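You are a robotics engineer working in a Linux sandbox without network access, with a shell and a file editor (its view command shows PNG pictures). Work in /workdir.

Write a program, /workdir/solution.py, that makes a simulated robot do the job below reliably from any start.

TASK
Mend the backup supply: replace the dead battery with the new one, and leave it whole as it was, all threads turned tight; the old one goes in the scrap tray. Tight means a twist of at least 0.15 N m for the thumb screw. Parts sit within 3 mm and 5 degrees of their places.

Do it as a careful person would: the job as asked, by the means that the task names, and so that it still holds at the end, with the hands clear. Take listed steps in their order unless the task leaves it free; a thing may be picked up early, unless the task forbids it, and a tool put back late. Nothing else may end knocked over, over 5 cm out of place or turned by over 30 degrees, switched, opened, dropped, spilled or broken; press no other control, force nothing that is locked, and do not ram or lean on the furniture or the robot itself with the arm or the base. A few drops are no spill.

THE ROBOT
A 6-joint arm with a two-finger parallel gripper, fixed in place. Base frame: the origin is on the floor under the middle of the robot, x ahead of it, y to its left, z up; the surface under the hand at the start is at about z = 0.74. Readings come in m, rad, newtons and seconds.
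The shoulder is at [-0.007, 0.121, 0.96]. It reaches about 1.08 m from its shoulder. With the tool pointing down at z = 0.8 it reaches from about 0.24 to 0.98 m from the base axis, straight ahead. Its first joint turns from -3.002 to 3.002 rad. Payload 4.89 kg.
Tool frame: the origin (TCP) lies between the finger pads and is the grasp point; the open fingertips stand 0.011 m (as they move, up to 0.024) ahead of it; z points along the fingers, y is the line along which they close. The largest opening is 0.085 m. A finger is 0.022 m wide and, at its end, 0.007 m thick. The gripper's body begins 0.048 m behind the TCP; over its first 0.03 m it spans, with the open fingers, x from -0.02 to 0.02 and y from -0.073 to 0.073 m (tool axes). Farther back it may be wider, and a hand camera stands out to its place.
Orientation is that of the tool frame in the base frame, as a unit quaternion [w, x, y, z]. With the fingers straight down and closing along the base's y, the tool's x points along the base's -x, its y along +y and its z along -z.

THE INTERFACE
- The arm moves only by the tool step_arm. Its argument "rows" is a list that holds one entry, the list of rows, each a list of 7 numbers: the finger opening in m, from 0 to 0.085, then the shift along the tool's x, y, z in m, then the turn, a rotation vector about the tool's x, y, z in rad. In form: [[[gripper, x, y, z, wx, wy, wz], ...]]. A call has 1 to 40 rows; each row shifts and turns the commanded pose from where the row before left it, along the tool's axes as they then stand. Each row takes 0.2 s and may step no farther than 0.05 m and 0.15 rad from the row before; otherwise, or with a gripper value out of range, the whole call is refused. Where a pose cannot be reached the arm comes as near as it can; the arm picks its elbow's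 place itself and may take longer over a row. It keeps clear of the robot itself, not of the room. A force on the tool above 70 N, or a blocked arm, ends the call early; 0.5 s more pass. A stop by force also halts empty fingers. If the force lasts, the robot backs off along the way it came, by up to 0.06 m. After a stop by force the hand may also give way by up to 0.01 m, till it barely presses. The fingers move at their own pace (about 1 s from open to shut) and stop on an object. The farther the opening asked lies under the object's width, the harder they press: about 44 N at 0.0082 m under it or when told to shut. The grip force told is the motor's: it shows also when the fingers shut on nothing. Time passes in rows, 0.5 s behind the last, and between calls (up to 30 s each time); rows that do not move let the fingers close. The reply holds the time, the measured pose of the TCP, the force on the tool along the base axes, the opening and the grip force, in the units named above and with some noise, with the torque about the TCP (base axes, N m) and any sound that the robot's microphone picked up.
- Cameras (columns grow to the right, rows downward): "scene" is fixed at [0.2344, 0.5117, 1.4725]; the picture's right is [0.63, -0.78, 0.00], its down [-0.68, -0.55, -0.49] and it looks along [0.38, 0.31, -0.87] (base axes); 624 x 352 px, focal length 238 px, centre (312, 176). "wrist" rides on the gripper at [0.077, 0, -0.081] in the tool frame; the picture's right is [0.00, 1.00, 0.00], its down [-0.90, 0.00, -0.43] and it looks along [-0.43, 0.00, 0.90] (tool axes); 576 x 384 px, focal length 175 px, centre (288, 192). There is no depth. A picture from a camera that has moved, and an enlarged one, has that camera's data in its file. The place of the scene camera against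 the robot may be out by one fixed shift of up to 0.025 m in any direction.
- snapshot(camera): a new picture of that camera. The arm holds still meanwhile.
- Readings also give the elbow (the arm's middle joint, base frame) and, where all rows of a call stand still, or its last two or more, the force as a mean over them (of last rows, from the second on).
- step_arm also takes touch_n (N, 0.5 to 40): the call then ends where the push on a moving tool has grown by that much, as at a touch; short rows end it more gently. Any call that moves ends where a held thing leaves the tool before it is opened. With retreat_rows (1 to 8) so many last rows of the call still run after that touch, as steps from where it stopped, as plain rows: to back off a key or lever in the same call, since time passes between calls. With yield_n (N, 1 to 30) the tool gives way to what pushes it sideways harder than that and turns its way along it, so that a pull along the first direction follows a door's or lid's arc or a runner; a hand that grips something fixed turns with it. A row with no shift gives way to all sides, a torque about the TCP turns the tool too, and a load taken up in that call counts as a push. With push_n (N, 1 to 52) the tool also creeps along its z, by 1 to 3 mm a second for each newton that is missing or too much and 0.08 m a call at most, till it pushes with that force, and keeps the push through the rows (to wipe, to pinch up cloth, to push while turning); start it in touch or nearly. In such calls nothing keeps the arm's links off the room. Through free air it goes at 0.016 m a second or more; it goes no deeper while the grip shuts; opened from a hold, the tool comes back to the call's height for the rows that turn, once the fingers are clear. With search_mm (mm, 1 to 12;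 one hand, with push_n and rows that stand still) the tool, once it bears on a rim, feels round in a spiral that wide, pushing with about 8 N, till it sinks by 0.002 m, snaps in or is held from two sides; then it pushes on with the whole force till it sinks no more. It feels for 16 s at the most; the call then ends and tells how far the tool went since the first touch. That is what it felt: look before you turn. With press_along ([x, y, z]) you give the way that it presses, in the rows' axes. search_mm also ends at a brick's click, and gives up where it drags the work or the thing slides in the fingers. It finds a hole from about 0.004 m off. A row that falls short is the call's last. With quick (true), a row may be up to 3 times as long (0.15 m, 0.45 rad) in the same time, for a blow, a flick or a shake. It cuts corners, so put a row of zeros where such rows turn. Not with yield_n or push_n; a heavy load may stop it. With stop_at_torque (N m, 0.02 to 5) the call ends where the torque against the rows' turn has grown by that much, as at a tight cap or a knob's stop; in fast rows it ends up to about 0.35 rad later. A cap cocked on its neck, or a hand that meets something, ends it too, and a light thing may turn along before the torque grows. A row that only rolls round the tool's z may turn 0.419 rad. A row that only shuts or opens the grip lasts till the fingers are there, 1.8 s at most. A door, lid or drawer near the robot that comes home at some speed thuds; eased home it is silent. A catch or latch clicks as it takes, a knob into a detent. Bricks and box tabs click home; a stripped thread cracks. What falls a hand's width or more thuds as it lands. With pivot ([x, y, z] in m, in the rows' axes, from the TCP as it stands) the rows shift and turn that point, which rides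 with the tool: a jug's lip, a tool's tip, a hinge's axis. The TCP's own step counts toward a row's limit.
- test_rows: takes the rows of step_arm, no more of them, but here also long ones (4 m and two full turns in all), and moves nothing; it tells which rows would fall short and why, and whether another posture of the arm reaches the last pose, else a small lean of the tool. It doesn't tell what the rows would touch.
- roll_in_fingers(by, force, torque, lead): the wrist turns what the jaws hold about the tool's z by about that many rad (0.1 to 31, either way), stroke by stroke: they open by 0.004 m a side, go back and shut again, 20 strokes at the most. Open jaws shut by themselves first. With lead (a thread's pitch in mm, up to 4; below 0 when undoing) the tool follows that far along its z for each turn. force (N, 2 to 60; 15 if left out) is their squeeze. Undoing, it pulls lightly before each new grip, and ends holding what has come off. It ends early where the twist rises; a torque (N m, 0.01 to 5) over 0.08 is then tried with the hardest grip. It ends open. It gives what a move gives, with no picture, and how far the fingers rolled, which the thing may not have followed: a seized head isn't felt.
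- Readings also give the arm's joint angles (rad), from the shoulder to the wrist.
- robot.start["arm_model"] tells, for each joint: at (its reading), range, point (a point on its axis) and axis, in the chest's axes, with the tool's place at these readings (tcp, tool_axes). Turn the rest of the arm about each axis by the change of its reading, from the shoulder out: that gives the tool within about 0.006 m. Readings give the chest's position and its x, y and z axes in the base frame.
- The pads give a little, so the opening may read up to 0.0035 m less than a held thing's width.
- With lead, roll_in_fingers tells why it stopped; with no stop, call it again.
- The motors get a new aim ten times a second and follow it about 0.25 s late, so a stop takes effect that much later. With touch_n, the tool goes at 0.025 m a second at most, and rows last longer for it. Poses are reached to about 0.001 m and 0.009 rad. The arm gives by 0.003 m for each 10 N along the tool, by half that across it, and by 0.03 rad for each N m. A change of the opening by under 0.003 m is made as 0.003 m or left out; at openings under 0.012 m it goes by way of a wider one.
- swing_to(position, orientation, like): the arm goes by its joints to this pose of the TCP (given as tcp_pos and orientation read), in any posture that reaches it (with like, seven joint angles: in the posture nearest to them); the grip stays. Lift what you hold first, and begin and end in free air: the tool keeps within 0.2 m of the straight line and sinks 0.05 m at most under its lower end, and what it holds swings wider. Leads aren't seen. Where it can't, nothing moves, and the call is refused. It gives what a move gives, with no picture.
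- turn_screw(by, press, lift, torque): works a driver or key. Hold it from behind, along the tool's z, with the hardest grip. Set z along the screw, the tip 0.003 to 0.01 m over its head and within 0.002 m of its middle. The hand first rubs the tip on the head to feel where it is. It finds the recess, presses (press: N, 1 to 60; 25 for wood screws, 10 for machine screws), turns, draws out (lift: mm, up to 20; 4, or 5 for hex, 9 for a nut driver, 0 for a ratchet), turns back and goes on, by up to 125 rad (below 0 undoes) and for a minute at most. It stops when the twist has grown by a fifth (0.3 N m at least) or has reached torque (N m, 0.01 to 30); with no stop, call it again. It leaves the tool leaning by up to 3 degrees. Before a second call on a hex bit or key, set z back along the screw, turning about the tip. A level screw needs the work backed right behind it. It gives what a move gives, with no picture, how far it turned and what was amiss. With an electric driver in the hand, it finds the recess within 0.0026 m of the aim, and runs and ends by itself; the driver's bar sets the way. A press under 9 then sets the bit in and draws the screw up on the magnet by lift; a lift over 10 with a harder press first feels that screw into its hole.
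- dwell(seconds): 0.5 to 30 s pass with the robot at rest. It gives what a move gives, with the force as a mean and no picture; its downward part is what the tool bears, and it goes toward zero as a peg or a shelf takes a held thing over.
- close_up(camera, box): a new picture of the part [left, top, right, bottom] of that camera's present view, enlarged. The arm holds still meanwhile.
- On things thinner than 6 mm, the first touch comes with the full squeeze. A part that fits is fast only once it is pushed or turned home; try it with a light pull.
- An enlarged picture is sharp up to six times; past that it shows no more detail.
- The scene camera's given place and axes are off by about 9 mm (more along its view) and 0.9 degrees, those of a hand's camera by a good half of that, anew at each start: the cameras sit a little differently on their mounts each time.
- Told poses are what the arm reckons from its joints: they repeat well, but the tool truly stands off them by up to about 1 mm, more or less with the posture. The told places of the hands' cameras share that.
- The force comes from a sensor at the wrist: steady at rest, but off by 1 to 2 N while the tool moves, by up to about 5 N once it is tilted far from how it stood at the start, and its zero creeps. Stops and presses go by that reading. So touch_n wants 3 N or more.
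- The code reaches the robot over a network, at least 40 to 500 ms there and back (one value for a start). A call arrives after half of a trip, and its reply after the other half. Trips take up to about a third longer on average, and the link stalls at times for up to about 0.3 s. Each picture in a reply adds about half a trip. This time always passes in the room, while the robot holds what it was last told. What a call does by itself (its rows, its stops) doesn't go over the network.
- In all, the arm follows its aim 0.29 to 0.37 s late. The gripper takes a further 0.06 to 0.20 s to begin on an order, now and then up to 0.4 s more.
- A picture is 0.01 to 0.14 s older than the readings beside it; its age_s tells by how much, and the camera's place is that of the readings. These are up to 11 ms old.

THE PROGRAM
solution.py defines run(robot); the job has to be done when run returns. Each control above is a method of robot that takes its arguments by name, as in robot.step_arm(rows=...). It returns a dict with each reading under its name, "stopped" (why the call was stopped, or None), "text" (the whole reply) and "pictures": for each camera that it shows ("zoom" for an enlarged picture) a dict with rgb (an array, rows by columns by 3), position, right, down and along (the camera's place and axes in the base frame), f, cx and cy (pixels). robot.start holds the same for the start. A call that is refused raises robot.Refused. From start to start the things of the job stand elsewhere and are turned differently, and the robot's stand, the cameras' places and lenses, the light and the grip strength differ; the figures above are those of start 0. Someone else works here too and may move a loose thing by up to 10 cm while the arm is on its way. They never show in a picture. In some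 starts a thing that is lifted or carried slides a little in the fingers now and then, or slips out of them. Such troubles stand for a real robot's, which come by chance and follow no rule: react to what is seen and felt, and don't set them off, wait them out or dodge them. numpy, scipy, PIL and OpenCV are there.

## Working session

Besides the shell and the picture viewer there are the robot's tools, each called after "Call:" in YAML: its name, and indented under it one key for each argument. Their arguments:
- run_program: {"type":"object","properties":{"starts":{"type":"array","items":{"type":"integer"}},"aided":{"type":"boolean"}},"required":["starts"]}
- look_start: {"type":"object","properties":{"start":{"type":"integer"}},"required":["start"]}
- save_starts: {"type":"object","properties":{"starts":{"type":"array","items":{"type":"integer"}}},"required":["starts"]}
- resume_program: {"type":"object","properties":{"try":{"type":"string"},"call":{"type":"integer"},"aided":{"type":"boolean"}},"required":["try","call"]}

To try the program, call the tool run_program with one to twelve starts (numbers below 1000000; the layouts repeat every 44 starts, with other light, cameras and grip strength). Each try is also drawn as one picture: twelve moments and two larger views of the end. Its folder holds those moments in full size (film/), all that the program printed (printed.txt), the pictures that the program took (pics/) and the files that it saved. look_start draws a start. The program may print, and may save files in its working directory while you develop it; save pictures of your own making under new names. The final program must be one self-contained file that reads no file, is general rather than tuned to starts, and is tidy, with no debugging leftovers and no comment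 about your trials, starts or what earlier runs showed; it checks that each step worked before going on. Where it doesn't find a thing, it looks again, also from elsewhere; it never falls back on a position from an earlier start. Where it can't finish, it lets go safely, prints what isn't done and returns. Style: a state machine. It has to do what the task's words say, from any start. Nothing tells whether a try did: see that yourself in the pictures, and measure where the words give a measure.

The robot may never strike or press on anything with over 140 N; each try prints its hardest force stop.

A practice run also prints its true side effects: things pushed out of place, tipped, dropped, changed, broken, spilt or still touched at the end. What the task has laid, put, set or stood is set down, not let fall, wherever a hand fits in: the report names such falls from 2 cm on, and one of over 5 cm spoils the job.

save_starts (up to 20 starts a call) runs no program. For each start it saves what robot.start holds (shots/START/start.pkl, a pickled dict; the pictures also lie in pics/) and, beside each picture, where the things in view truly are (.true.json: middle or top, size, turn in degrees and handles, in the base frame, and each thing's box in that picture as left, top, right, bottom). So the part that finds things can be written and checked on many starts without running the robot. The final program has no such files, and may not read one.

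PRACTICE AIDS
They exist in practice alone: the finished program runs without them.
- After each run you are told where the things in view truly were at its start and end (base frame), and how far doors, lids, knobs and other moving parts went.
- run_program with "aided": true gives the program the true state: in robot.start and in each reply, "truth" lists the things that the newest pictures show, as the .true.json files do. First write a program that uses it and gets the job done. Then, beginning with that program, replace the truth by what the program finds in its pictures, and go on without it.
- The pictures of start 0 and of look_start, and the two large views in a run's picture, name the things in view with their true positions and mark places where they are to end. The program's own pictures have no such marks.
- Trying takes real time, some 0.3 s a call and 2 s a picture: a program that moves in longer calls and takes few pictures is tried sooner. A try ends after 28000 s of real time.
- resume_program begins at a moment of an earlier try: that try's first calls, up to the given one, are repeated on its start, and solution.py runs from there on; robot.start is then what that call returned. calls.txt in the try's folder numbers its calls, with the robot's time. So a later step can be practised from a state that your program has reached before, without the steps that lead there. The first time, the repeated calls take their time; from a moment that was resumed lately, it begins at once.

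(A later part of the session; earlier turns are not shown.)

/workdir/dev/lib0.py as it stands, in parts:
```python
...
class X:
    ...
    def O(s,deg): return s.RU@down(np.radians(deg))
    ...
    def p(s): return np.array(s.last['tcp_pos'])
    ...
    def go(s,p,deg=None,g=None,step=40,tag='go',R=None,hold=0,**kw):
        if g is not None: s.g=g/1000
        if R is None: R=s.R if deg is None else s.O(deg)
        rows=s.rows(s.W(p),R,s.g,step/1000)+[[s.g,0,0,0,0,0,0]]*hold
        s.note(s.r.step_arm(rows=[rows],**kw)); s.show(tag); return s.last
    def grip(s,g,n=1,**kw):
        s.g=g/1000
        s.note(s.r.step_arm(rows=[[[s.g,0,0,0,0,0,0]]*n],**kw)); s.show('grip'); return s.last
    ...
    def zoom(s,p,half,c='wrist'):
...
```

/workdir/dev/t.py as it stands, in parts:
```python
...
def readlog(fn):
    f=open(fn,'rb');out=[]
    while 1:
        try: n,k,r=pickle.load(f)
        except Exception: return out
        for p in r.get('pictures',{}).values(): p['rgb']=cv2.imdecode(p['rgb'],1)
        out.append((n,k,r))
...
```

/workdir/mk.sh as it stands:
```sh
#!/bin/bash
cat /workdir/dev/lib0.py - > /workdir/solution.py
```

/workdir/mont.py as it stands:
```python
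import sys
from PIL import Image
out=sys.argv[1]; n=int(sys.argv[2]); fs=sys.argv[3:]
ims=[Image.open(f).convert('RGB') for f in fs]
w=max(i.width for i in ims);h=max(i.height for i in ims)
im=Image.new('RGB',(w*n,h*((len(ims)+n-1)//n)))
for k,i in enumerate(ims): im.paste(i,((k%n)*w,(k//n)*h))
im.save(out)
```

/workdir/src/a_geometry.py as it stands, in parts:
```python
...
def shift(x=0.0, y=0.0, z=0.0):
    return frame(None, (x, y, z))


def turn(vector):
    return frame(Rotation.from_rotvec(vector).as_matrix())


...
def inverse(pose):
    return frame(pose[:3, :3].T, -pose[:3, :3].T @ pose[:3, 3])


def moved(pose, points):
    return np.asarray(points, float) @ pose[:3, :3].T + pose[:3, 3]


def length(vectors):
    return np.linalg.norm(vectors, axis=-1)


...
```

```bash
cd /workdir && cat > /tmp/a.py <<'E'
exec(open('/workdir/dev/t.py').read())
L=readlog('runs/011_start3/log.pkl')
r=L[0][2]
print(r.keys()); print(r['arm_model']); print(r['text'])
for n,k,r in L[1:5]:
    print(n,{a:(b if a!='rows' else len(b[0])) for a,b in k.items()}); print(r.keys()); print(r['text'][:1500])
for i in range(20):
    d=pickle.load(open(f'shots/{i}/start.pkl','rb'))
    th={t['name']:t for t in json.load(open(f'shots/{i}/pics/000_scene.true.json'))['things']}
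    print(i,np.array(d['tcp_pos']),np.array(d['chest position']),np.array(d['joint angles']),np.array(th['supply cover']['centre']), np.array(th['new battery']['centre']) if 'new battery' in th else None, np.array(th['scrap tray'].get('centre')) if 'scrap tray' in th else None, list(set(th)-{'supply cover','new battery','scrap tray','thumb screw','backup supply unit'}))
E
python /tmp/a.py; cat runs/011_start3/printed.txt | cut -c1-220 | head -40
```

```text
dict_keys(['stopped', 'text', 't', 'tcp_pos', 'orientation', 'force', 'moment', 'finger_gap', 'gripper_force', 'joint angles', 'elbow', 'chest position', 'chest axes', 'truth', 'pictures', 'arm_model'])
{'at': [1.33937, -0.11868, 0.0, 1.96227, 1.84272, 1.5708, 1.33954], 'range': [[-2.96706, 2.96706], [-1.65806, 1.95477], [0.0, 0.0], [0.03491, 2.86234], [-1.15192, 4.76475], [-2.96706, 2.96706], [-3.05433, 3.05433]], 'point': [[0.06, 0.0, 0.0], [-0.0743, 0.0317, 0.0], [-0.0743, 0.0317, 0.0], [0.0416, -0.0474, 0.422], [0.1282, 0.3201, 0.3164], [0.0046, 0.3492, 0.3164], [0.0276, 0.4464, 0.2164]], 'axis': [[0.0, 0.0, 1.0], [-0.9733, 0.2294, 0.0], [0.0, 0.0, 0.0], [-0.9733, 0.2294, 0.0], [0.9733, -0.2294, 0.0], [-0.2294, -0.9733, 0.0008], [-0.0001, -0.0008, -1.0]], 'slides': [False, False, False, False, False, False, False], 'tcp': [0.0276, 0.4463, 0.0743], 'tool_axes': [[-1.0, 0.0002, 0.0001], [0.0002, 1.0, -0.0008], [-0.0001, -0.0008, -1.0]]}
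t: 0.0
tcp_pos: [0.0278, 0.4464, 1.0342]
orientation: [0.0, 0.0, 1.0, 0.0]
force: [0.0, 0.0, 0.0]
moment: [0.0, 0.0, 0.0]
finger_gap: 0.085
gripper_force: 0.0
joint angles: [1.339, -0.119, 0.0, 1.962, 1.843, 1.571, 1.339]
elbow: [0.042, -0.0469, 1.3817]
chest position: [-0.0, -0.0, 0.9601]
chest axes: [[1.0, 0.0, 0.0], [0.0, 1.0, 0.0], [0.0, 0.0, 1.0]]
step_arm {'rows': 15}
dict_keys(['stopped', 'text', 't', 'tcp_pos', 'orientation', 'force', 'moment', 'finger_gap', 'gripper_force', 'joint angles', 'elbow', "joints allow a turn about the tool's z of", 'chest position', 'chest axes', 'truth', 'pictures'])
t: 3.9
tcp_pos: [0.587, 0.5508, 0.9916]
orientation: [-0.001, -0.384, 0.923, 0.001]
force: [-0.4, -0.2, -0.3]
moment: [0.0, -0.08, 0.02]
finger_gap: 0.085
gripper_force: 0.0
joint angles: [0.63, 0.668, 0.0, 1.056, 1.721, 1.569, -0.159]
elbow: [0.269, 0.1611, 1.2939]
joints allow a turn about the tool's z of: [3.142, -2.793]
chest position: [0.0001, -0.0, 0.9601]
chest axes: [[1.0, -0.0001, -0.0001], [0.0001, 1.0, 0.0], [0.0001, 0.0, 1.0]]
snapshot {'camera': 'wrist'}
dict_keys(['stopped', 'text', 'taken', 'truth', 'pictures'])
taken
close_up {'camera': 'wrist', 'box': [202.6155162274531, 89.17460124118749, 373.08559322375663, 202.82131923872316]}
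dict_keys(['stopped', 'text', '3.38 times; it has an f, cx and cy of its own', 'truth', 'pictures'])
3.38 times; it has an f, cx and cy of its own
step_arm {'rows': 2}
dict_keys(['stopped', 'text', 't', 'tcp_pos', 'orientation', 'force', 'moment', 'finger_gap', 'gripper_force', 'joint angles', 'elbow', "joints allow a turn about the tool's z of", 'chest position', 'chest axes', 'truth', 'pictures'])
t: 5.7
tcp_pos: [0.5874, 0.5511, 0.9226]
orientation: [-0.001, -0.38, 0.925, -0.003]
force: [-0.2, 0.1, -0.1]
moment: [-0.03, -0.05, 0.0]
finger_gap: 0.085
gripper_force: 0.0
joint angles: [0.634, 0.712, 0.0, 1.162, 1.873, 1.576, -0.148]
elbow: [0.2801, 0.17, 1.282]
joints allow a turn about the tool's z of: [3.142, -2.793]
chest position: [-0.0, -0.0, 0.9601]
chest axes: [[1.0, 0.0, 0.0], [0.0, 1.0, 0.0], [0.0, 0.0, 1.0]]
0 [0.43 0.36 1.07] [-0.   -0.    0.96] [0.51 0.02 0.   1.74 1.75 1.57 0.5 ] [0.42 0.6  0.82] [0.6  0.45 0.78] None ['ups scrap', 'grey job board']
1 [0.39 0.25 1.02] [-0.    0.    0.96] [ 0.31 -0.19  0.    2.07  1.88  1.57  0.31] [0.49 0.67 0.82] [0.7  0.56 0.78] None ['ups scrap']
2 [0.32 0.35 1.04] [-0.   -0.    0.96] [ 0.61 -0.16  0.    2.    1.83  1.57  0.61] [0.49 0.53 0.82] [0.73 0.45 0.78] None ['ups scrap', 'grey job board']
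3 [0.03 0.45 1.03] [-0.   -0.    0.96] [ 1.34 -0.12  0.    1.96  1.84  1.57  1.34] [0.57 0.53 0.82] [0.85 0.34 0.78] None ['ups scrap']
4 [0.28 0.44 1.02] [-0.   -0.    0.96] [0.83 0.01 0.   1.88 1.89 1.57 0.83] [0.6  0.57 0.82] [0.79 0.41 0.78] None ['ups scrap', 'grey job board']
5 [0.4  0.49 1.11] [0.   0.   0.96] [0.73 0.21 0.   1.43 1.64 1.57 0.73] [0.6  0.57 0.82] [0.78 0.41 0.78] None ['ups scrap', 'grey job board']
6 [-0.03  0.49  1.03] [0.   0.   0.96] [1.49 0.02 0.   1.85 1.87 1.57 1.49] [0.46 0.57 0.82] [0.65 0.43 0.78] None ['ups scrap']
7 [0.57 0.22 1.06] [-0.   -0.    0.96] [0.16 0.13 0.   1.64 1.76 1.57 0.15] [0.6  0.57 0.82] [0.8  0.38 0.78] None ['ups scrap']
8 [ 0.56 -0.01  1.06] [ 0.   -0.    0.96] [-0.3   0.    0.    1.79  1.79  1.57 -0.3 ] [0.64 0.53 0.82] [0.89 0.44 0.78] None ['ups scrap']
9 [0.55 0.11 1.04] [0.   0.   0.96] [-0.06  0.01  0.    1.83  1.84  1.57 -0.06] [0.46 0.57 0.82] [0.73 0.45 0.78] None ['blue staff t-shirt', 'ups scrap']
10 [0.47 0.19 1.1 ] [-0.    0.    0.96] [ 0.14 -0.14  0.    1.82  1.68  1.57  0.14] [0.57 0.53 0.82] [0.84 0.43 0.78] None ['ups scrap']
11 [0.44 0.45 1.08] [0.   0.   0.96] [0.64 0.2  0.   1.5  1.7  1.57 0.64] [0.53 0.57 0.82] [0.73 0.42 0.78] None ['ups scrap', 'grey job board']
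12 [0.23 0.47 1.11] [-0.   -0.    0.96] [ 0.95 -0.03  0.    1.68  1.65  1.57  0.96] [0.57 0.53 0.82] [0.82 0.37 0.78] None ['ups scrap']
13 [0.3  0.38 1.01] [-0.   -0.    0.96] [ 0.71 -0.08  0.    1.99  1.91  1.57  0.71] [0.56 0.6  0.82] [0.84 0.51 0.78] None ['ups scrap', 'grey job board']
14 [0.12 0.61 1.03] [ 0.   -0.    0.96] [1.25 0.27 0.   1.55 1.82 1.57 1.25] [0.49 0.53 0.82] [0.73 0.36 0.78] [0.38 0.76 0.77] ['ups scrap']
15 [0.41 0.32 1.03] [ 0.   -0.    0.96] [ 0.45 -0.07  0.    1.92  1.85  1.57  0.45] [0.6  0.57 0.82] [0.93 0.44 0.78] None ['ups scrap', 'grey job board']
16 [0.52 0.19 1.09] [ 0.   -0.    0.96] [ 0.11 -0.03  0.    1.73  1.7   1.57  0.11] [0.57 0.67 0.82] [0.76 0.49 0.78] None ['ups scrap']
17 [0.51 0.36 1.02] [-0.    0.    0.96] [0.43 0.2  0.   1.67 1.87 1.57 0.43] [0.6  0.57 0.82] [0.84 0.48 0.78] None ['ups scrap', 'grey job board']
18 [0.28 0.42 1.09] [-0.   -0.    0.96] [ 0.81 -0.07  0.    1.77  1.7   1.57  0.81] [0.53 0.57 0.82] [0.73 0.44 0.78] None ['ups scrap']
19 [0.28 0.44 1.1 ] [0.   0.   0.96] [ 0.82 -0.04  0.    1.72  1.69  1.57  0.82] [0.57 0.53 0.82] [0.81 0.45 0.78] None ['ups scrap']
#go t=3.9 p=[  0.1  29.6 239.6] yaw=-89.8 z=[-0.003 -0.001] F=[-0.1 -0.4 -0.3] M=[ 0.06 -0.06  0.02] gap=85.0 gf=0.0 j6=-0.159 []
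#go t=5.7 p=[  0.2  30.1 170.6] yaw=-90.3 z=[ 0.005 -0.004] F=[-0.2 -0.1 -0.1] M=[ 0.01 -0.06  0.  ] gap=85.0 gf=0.0 j6=-0.148 []
#go t=9.2 p=[-30.4  -0.3 189.7] yaw=0.2 z=[0.001 0.009] F=[ 0.1 -0.1 -0.6] M=[ 0.02  0.01 -0.02] gap=85.0 gf=0.1 j6=-1.695 []
#go t=12.6 p=[ -6.2   0.2 189.8] yaw=76.7 z=[0.001 0.002] F=[-0.4  0.1  0.2] M=[-0.04 -0.08  0.01] gap=85.0 gf=0.1 j6=-3.063 ['out of reach, approached as far as the arm can: row 11 (row 11: joint 6 at its end (1 is at t
#go t=17.9 p=[ -0.5  -0.4 149.6] yaw=-90.2 z=[-0.002  0.422] F=[-0.1 -0.8 -1.7] M=[ 0.16 -0.03  0.01] gap=85.0 gf=0.0 j6=-0.166 []
#go t=20.0 p=[  0.4  60.7 170.9] yaw=-90.2 z=[ 0.001 -0.256] F=[-0.3  0.7  0.7] M=[-0.06 -0.06  0.  ] gap=85.0 gf=0.1 j6=-0.131 []
#go t=22.8 p=[  0.6  -0.2 170.1] yaw=-44.7 z=[-0.239  0.238] F=[ 0.4 -0.6 -0.8] M=[0.1  0.06 0.01] gap=85.0 gf=0.1 j6=-1.025 []
#go t=25.3 p=[249.6  79.3 198.5] yaw=-90.1 z=[-0.006 -0.004] F=[ 0.  -0.1 -0.3] M=[ 0.01 -0.03  0.02] gap=85.0 gf=0.0 j6=-0.438 []
real 32.21307992935181
```

View /workdir/start0/pics/000_scene.png

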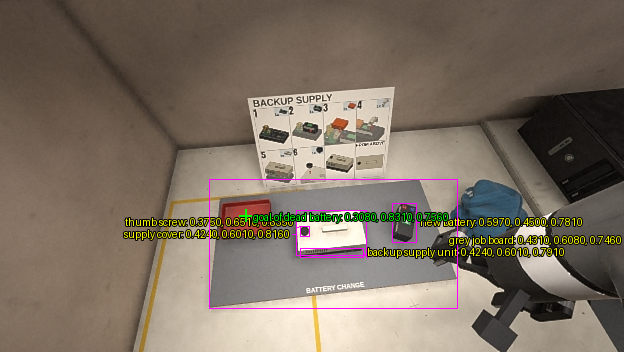

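```bash
cd /workdir && ls runs/010_start0/pics | head -50; ls runs/*/pics/*zoom.png | wc -l; f=""; for i in 062 066 070 084 086 088 107 132 142 146 156 185; do f="$f $(ls runs/00[3-9]_start0/pics/${i}_zoom.png runs/010_start0/pics/${i}_zoom.png 2>/dev/null | tail -1)"; done; echo $f; python mont.py pics/m.png 3 $f; cat $(echo $f | cut -d' ' -f3 | sed s/png/json/)
```

```text
192_wrist.json
192_wrist.png
202_wrist.json
202_wrist.png
204_wrist.json
204_wrist.png
205_zoom.json
205_zoom.png
209_zoom.json
209_zoom.png
213_zoom.json
213_zoom.png
216_zoom.json
216_zoom.png
219_zoom.json
219_zoom.png
100
runs/006_start0/pics/062_zoom.png runs/006_start0/pics/066_zoom.png runs/006_start0/pics/070_zoom.png runs/006_start0/pics/084_zoom.png runs/006_start0/pics/086_zoom.png runs/007_start0/pics/088_zoom.png runs/008_start0/pics/107_zoom.png runs/008_start0/pics/132_zoom.png runs/009_start0/pics/142_zoom.png runs/009_start0/pics/146_zoom.png runs/009_start0/pics/156_zoom.png runs/009_start0/pics/185_zoom.png
{"position": [0.406, 0.5112, 0.9223], "right": [-0.7075, 0.7067, -0.0035], "down": [0.6346, 0.6375, 0.4369], "along": [0.3109, 0.3069, -0.8995], "f": 580.2, "cx": 290.0, "cy": 108.6, "age_s": 0.101}
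```

View /workdir/pics/m.png

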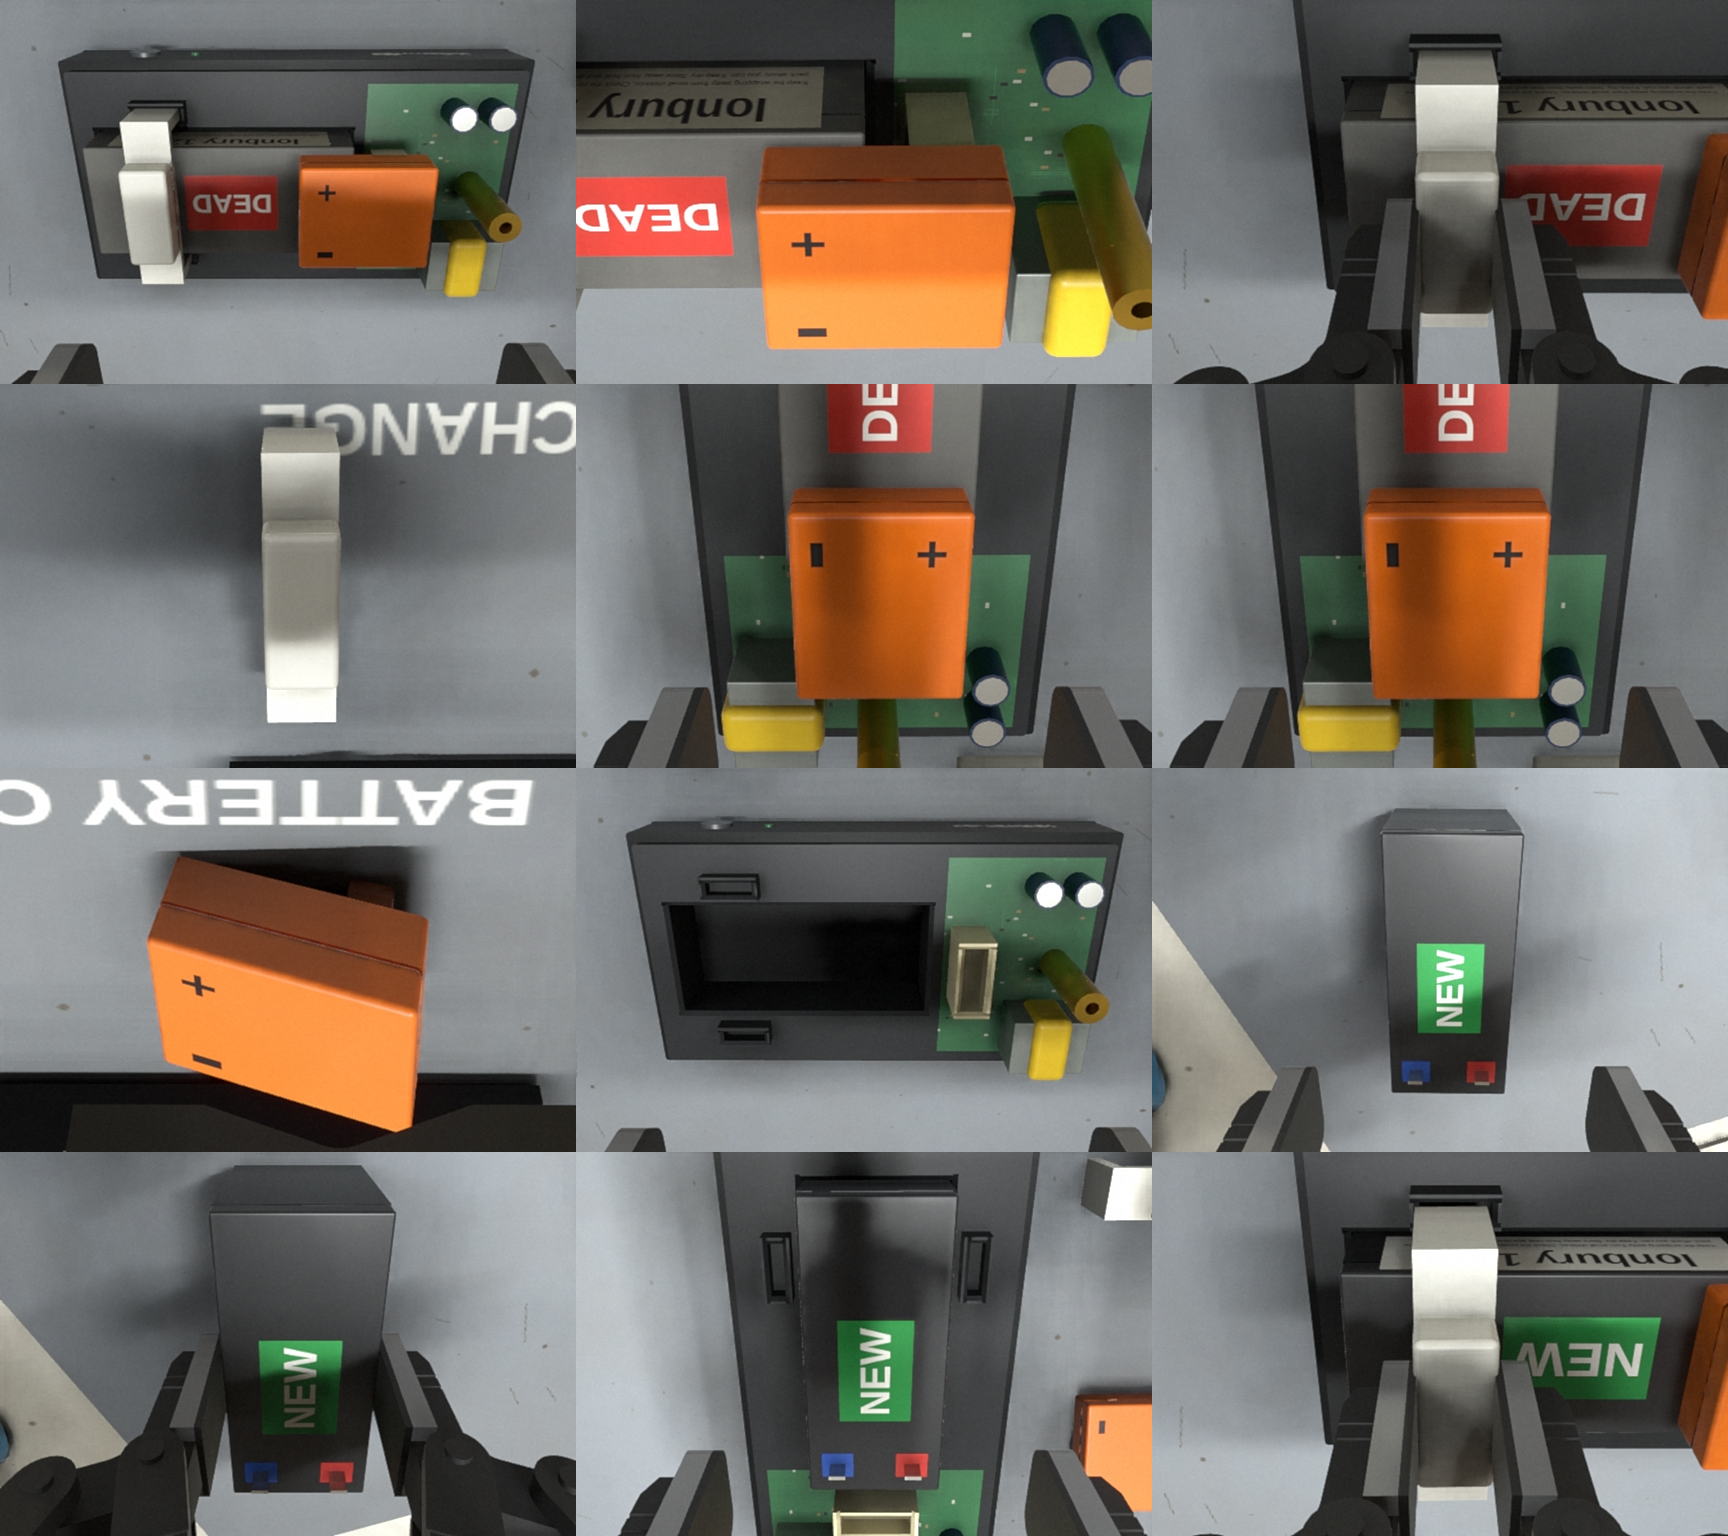

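```bash
cd /workdir && cat shots/14/pics/000_scene.true.json | cut -c1-2500; echo; ls runs/010_start0; cat > /tmp/a.py <<'E'
exec(open('/workdir/dev/t.py').read())
for i in range(20):
    th={t['name']:t for c in ('scene','wrist') for t in json.load(open(f'shots/{i}/pics/000_{c}.true.json'))['things']}
    c=np.array(th['supply cover']['centre'])*1000; B=shift(c[0],c[1],752)@turn(Z*-45*DEG)
    b=th['new battery']; p=moved(inverse(B),np.array(b['centre'])*1000); s=moved(inverse(B),[60,0,960])
    d=p-s; t=np.array([-245,80,0])-s
    print(i,'bat',np.round(p[:2]),'yaw',round(b['yaw']+45),'r',round(length(d[:2])),'radial',round(np.arctan2(d[1],d[0])/DEG),'tray r',round(length(t[:2])),'unit r',round(length(s[:2])), np.round(moved(inverse(B),np.array(th['ups scrap'].get('centre',th['ups scrap'].get('top')))*1000)))
E
python /tmp/a.py
./mk.sh <<'E'
def run(robot):
    x=X(robot)
    x.go([-130,0,200],-90,0)
    x.go([-125,0,40],-90,0)
    x.go([-88,0,40],-90,0,step=1.5,touch_n=25)
    x.go([-125,0,40],-90,0)
    x.go([-125,0,140],-90,0)
    x.go([-245,-10,140],-90,0)
    x.go([-245,-5,40],-90,0)
    x.go([-245,25,40],-90,0,step=1.5,touch_n=15)
    x.go([-245,-5,40],-90,0)
    x.go([-245,-10,200],-90,0)
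E
```

```text
{"time_s": 0.0, "things": [{"name": "new battery", "centre": [0.729, 0.357, 0.781], "size": [0.097, 0.043, 0.059], "yaw": -67.0, "tilt": 0, "foot_top_z": [0.752, 0.81], "box": [383, 188, 417, 208]}, {"name": "supply cover", "centre": [0.495, 0.531, 0.816], "size": [0.18, 0.096, 0.065], "yaw": -45.0, "tilt": 0, "foot_top_z": [0.784, 0.849], "box": [295, 202, 355, 242]}, {"name": "thumb screw", "centre": [0.445, 0.58, 0.835], "size": [0.024, 0.024, 0.026], "yaw": -45.0, "tilt": 0, "foot_top_z": [0.822, 0.848], "box": [299, 220, 307, 229]}, {"name": "ups scrap", "top": [0.378, 0.76, 0.756], "size": [0.144, 0.104], "yaw": -45.0}, {"name": "scrap tray", "centre": [0.378, 0.76, 0.767], "size": [0.15, 0.11, 0.03], "yaw": -45.0, "tilt": 0, "foot_top_z": [0.752, 0.782], "box": [231, 194, 275, 232]}]}

calls.txt
film
film.png
pics
printed.txt
solution.py
0 bat [229.  16.] yaw -114 r 701 radial 85 tray r 867 unit r 703 [-245.   81.    4.]
1 bat [225.  61.] yaw -92 r 846 radial 86 tray r 956 unit r 801 [-245.   80.    4.]
2 bat [222. 110.] yaw 29 r 808 radial 79 tray r 824 unit r 686 [-245.   80.    4.]
3 bat [331.  68.] yaw -81 r 860 radial 69 tray r 854 unit r 733 [-245.   80.    4.]
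4 bat [248.  21.] yaw -110 r 836 radial 74 tray r 902 unit r 783 [-245.   79.    4.]
5 bat [235.  13.] yaw 115 r 825 radial 75 tray r 902 unit r 783 [-245.   79.    4.]
6 bat [229.  35.] yaw -129 r 727 radial 81 tray r 845 unit r 693 [-245.   79.    4.]
7 bat [270.   6.] yaw -46 r 828 radial 72 tray r 902 unit r 783 [-245.   79.    4.]
8 bat [242. 112.] yaw 26 r 935 radial 73 tray r 888 unit r 783 [-245.   81.    4.]
9 bat [271. 108.] yaw 161 r 805 radial 79 tray r 844 unit r 693 [-245.   81.    4.]
10 bat [262. 122.] yaw -27 r 889 radial 74 tray r 854 unit r 733 [-245.   80.    4.]
11 bat [242.  37.] yaw 71 r 789 radial 77 tray r 871 unit r 736 [-245.   80.    4.]
12 bat [296.  67.] yaw 87 r 847 radial 71 tray r 854 unit r 733 [-245.   80.    4.]
13 bat [260. 131.] yaw -93 r 933 radial 78 tray r 917 unit r 785 [-245.   81.    4.]
14 bat [288.  42.] yaw -22 r 758 radial 73 tray r 825 unit r 686 [-245.   79.    4.]
15 bat [318. 141.] yaw 7 r 972 radial 72 tray r 902 unit r 783 [-245.   79.    4.]
16 bat [269.  11.] yaw -124 r 857 radial 80 tray r 982 unit r 841 [-245.   80.    4.]
17 bat [228. 107.] yaw 111 r 914 radial 77 tray r 902 unit r 783 [-245.   80.    4.]
18 bat [228.  54.] yaw 74 r 803 radial 78 tray r 871 unit r 736 [-244.   80.    4.]
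19 bat [226. 116.] yaw -95 r 874 radial 76 tray r 854 unit r 733 [-245.   80.    4.]
```

Call:
run_program:
  starts: [14]
  aided: true

```text
start 14: the program ran to its end; ended at 20 s after 10 calls; force stops 0; side effects: none; picture: runs/012_start14/film.png
truly, at the start (base frame, m): new battery middle [0.729, 0.357, 0.781], turned -67.0 degrees; supply cover middle [0.495, 0.531, 0.816], turned -45.0 degrees; thumb screw middle [0.445, 0.58, 0.835], turned -45.0 degrees; ups scrap top [0.378, 0.76, 0.756], turned -45.0 degrees; scrap tray middle [0.378, 0.76, 0.767], turned -45.0 degrees
truly, at the end (base frame, m): new battery middle [0.729, 0.357, 0.781], turned -67.0 degrees; supply cover middle [0.495, 0.53, 0.817], turned -45.0 degrees; thumb screw middle [0.445, 0.58, 0.835], turned -45.0 degrees; ups scrap top [0.386, 0.768, 0.756], turned -45.0 degrees; scrap tray middle [0.386, 0.768, 0.767], turned -45.0 degrees; backup supply unit middle [0.495, 0.53, 0.791], turned -45.0 degrees; grey job board middle [0.502, 0.538, 0.746], turned -45.0 degrees; backup supply leaflet middle [0.698, 0.74, 0.873], turned -46.0 degrees
#go t=2.4 p=[-129.3    0.1  200. ] yaw=-90.1 z=[ 0.    -0.004] F=[0.4 0.4 0.8] M=[-0.06  0.05  0.  ] gap=0.0 gf=27.1 j6=0.093 []
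#go t=4.3 p=[-127.7    2.    49.9] yaw=-90.1 z=[0.029 0.012] F=[-4.9  0.2 19.6] M=[-0.08 -1.01 -0.02] gap=0.0 gf=27.0 j6=0.101 []
#go t=6.8 p=[-126.3    1.7   47.3] yaw=-89.7 z=[0.074 0.011] F=[-2.4  0.4  0.5] M=[-0.07 -0.08 -0.01] gap=0.0 gf=27.2 j6=0.105 ['stopped in row 9: the force on the tool changed by as much as was asked; the commanded pose now lies on the ro']
#go t=7.9 p=[-128.8    2.    49.8] yaw=-89.8 z=[0.015 0.011] F=[-11.6  -0.6  19.5] M=[-0.04 -1.37 -0.08] gap=0.0 gf=27.1 j6=0.093 []
#go t=9.4 p=[-117.9   -1.1  130.8] yaw=-90.2 z=[-0.036 -0.009] F=[-0.   0.3 -0.1] M=[-0.04 -0.    0.01] gap=0.0 gf=27.1 j6=0.065 []
#go t=11.1 p=[-245.2  -10.1  140.4] yaw=-89.8 z=[-0.     0.004] F=[0.8 1.1 0.6] M=[-0.16  0.11  0.01] gap=0.0 gf=26.8 j6=0.25 []
#go t=12.5 p=[-244.8   -4.5   39. ] yaw=-90.2 z=[ 0.001 -0.007] F=[0.4 0.4 0.6] M=[-0.07  0.06  0.  ] gap=0.0 gf=26.9 j6=0.257 []
#go t=17.4 p=[-244.7   25.    41.3] yaw=-90.2 z=[0.004 0.   ] F=[ 0.1 -0.7  0.9] M=[-0.01  0.05  0.01] gap=0.0 gf=26.7 j6=0.246 []
#go t=18.5 p=[-244.8   -4.7   39.7] yaw=-89.7 z=[-0.005  0.004] F=[0.6 0.1 0.4] M=[-0.01  0.1   0.  ] gap=0.0 gf=26.9 j6=0.244 []
#go t=20.4 p=[-244.9  -10.3  200.8] yaw=-89.7 z=[-0.001 -0.002] F=[0.6 0.1 0.1] M=[-0.02  0.09 -0.02] gap=0.0 gf=26.4 j6=0.248 []
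```

```bash
cd /workdir && ./mk.sh <<'E'
def run(robot):
    x=X(robot)
    x.go([110,0,200],0,0)
    x.go([110,0,82],0,0)
    x.go([92,0,82],0,0,step=1,touch_n=20)
    x.grip(0,3)
    x.go([110,0,82],0,0)
    x.go([110,0,200],0,0)
    x.go([150,-100,120],-20,0)
    x.zoom([150,-100,190],130,'scene')
    x.go([150,-100,120],-110,0)
    x.zoom([150,-100,190],130,'scene')
    x.go([0,-100,150],R=x.O(-90)@Rot.from_rotvec([0,0,np.pi/2]).as_matrix()@Rot.from_rotvec([-1.0,0,0]).as_matrix(),g=16)
    x.zoom([0,-100,190],170,'scene')
E
```

```text
(no output)
```

Call:
run_program:
  starts: [14]
  aided: true

```text
start 14: the program ran to its end; ended at 24 s after 13 calls; force stops 0; side effects: none; picture: runs/013_start14/film.png
truly, at the start (base frame, m): new battery middle [0.729, 0.357, 0.781], turned -67.0 degrees; supply cover middle [0.495, 0.531, 0.816], turned -45.0 degrees; thumb screw middle [0.445, 0.58, 0.835], turned -45.0 degrees; ups scrap top [0.378, 0.76, 0.756], turned -45.0 degrees; scrap tray middle [0.378, 0.76, 0.767], turned -45.0 degrees
truly, at the end (base frame, m): new battery middle [0.729, 0.357, 0.781], turned -67.0 degrees; supply cover middle [0.495, 0.531, 0.817], turned -45.0 degrees; thumb screw middle [0.445, 0.58, 0.835], turned -45.0 degrees; ups scrap top [0.378, 0.76, 0.756], turned -45.0 degrees; backup supply unit middle [0.495, 0.531, 0.791], turned -45.0 degrees; grey job board middle [0.502, 0.538, 0.746], turned -45.0 degrees; scrap tray middle [0.378, 0.76, 0.767], turned -45.0 degrees; backup supply leaflet middle [0.698, 0.74, 0.873], turned -46.0 degrees
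#go t=4.2 p=[110.7  -0.1 199.8] yaw=-0.0 z=[-0.001  0.002] F=[0.1 0.  0.3] M=[ 0.01  0.01 -0.01] gap=0.0 gf=27.1 j6=-1.829 []
#go t=5.7 p=[110.5  -0.6  82.3] yaw=-0.2 z=[ 0.001 -0.002] F=[0.5 0.2 0.6] M=[-0.02  0.06  0.01] gap=0.0 gf=27.0 j6=-1.827 []
#go t=10.2 p=[100.8  -0.6  82.5] yaw=-0.3 z=[ 0.009 -0.001] F=[ 2.1  0.7 -0.2] M=[-0.06  0.09  0.  ] gap=0.0 gf=24.3 j6=-1.808 ['stopped in row 19: the force on the tool changed by as much as was asked; the commanded pose now lies on the r']
#grip t=11.6 p=[100.9  -0.6  82.4] yaw=0.2 z=[0.002 0.001] F=[0.8 0.4 0.1] M=[-0.05  0.11  0.  ] gap=0.0 gf=27.1 j6=-1.819 ['mean force: [1.47, -0.81, 0.04]']
#go t=12.7 p=[109.9   0.3  81.5] yaw=-0.3 z=[-0.001  0.002] F=[0.1 0.2 0.5] M=[-0.04 -0.    0.01] gap=0.0 gf=27.3 j6=-1.824 []
#go t=14.2 p=[109.7   0.1 200.5] yaw=0.2 z=[ 0.002 -0.004] F=[0.1 0.3 0.1] M=[-0.05  0.02 -0.01] gap=0.0 gf=27.0 j6=-1.831 []
#go t=15.9 p=[ 149.5 -100.3  119.3] yaw=-20.0 z=[-0.003  0.005] F=[0.4 0.5 0.5] M=[-0.07  0.04  0.02] gap=0.0 gf=27.2 j6=-1.593 []
#go t=19.8 p=[ 149.8 -100.   120.6] yaw=-110.2 z=[ 0.002 -0.001] F=[0.4 0.1 0.3] M=[-0.01  0.04 -0.01] gap=0.0 gf=26.4 j6=-0.016 []
#go t=23.3 p=[ -0.2 -99.8 151.4] yaw=-180.0 z=[-0.003  0.84 ] F=[-0.4  1.   0.6] M=[-0.16 -0.08 -0.12] gap=16.0 gf=0.0 j6=1.477 []
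```

```bash
cd /workdir && python mont.py pics/m.png 3 runs/013_start14/pics/*zoom.png; cat runs/013_start14/calls.txt | head -8 | cut -c1-200
```

```text
1 4.2 s step_arm
2 5.7 s step_arm
3 10.2 s step_arm
4 11.6 s step_arm
5 12.7 s step_arm
6 14.2 s step_arm
7 15.9 s step_arm
8 16.1 s snapshot
```

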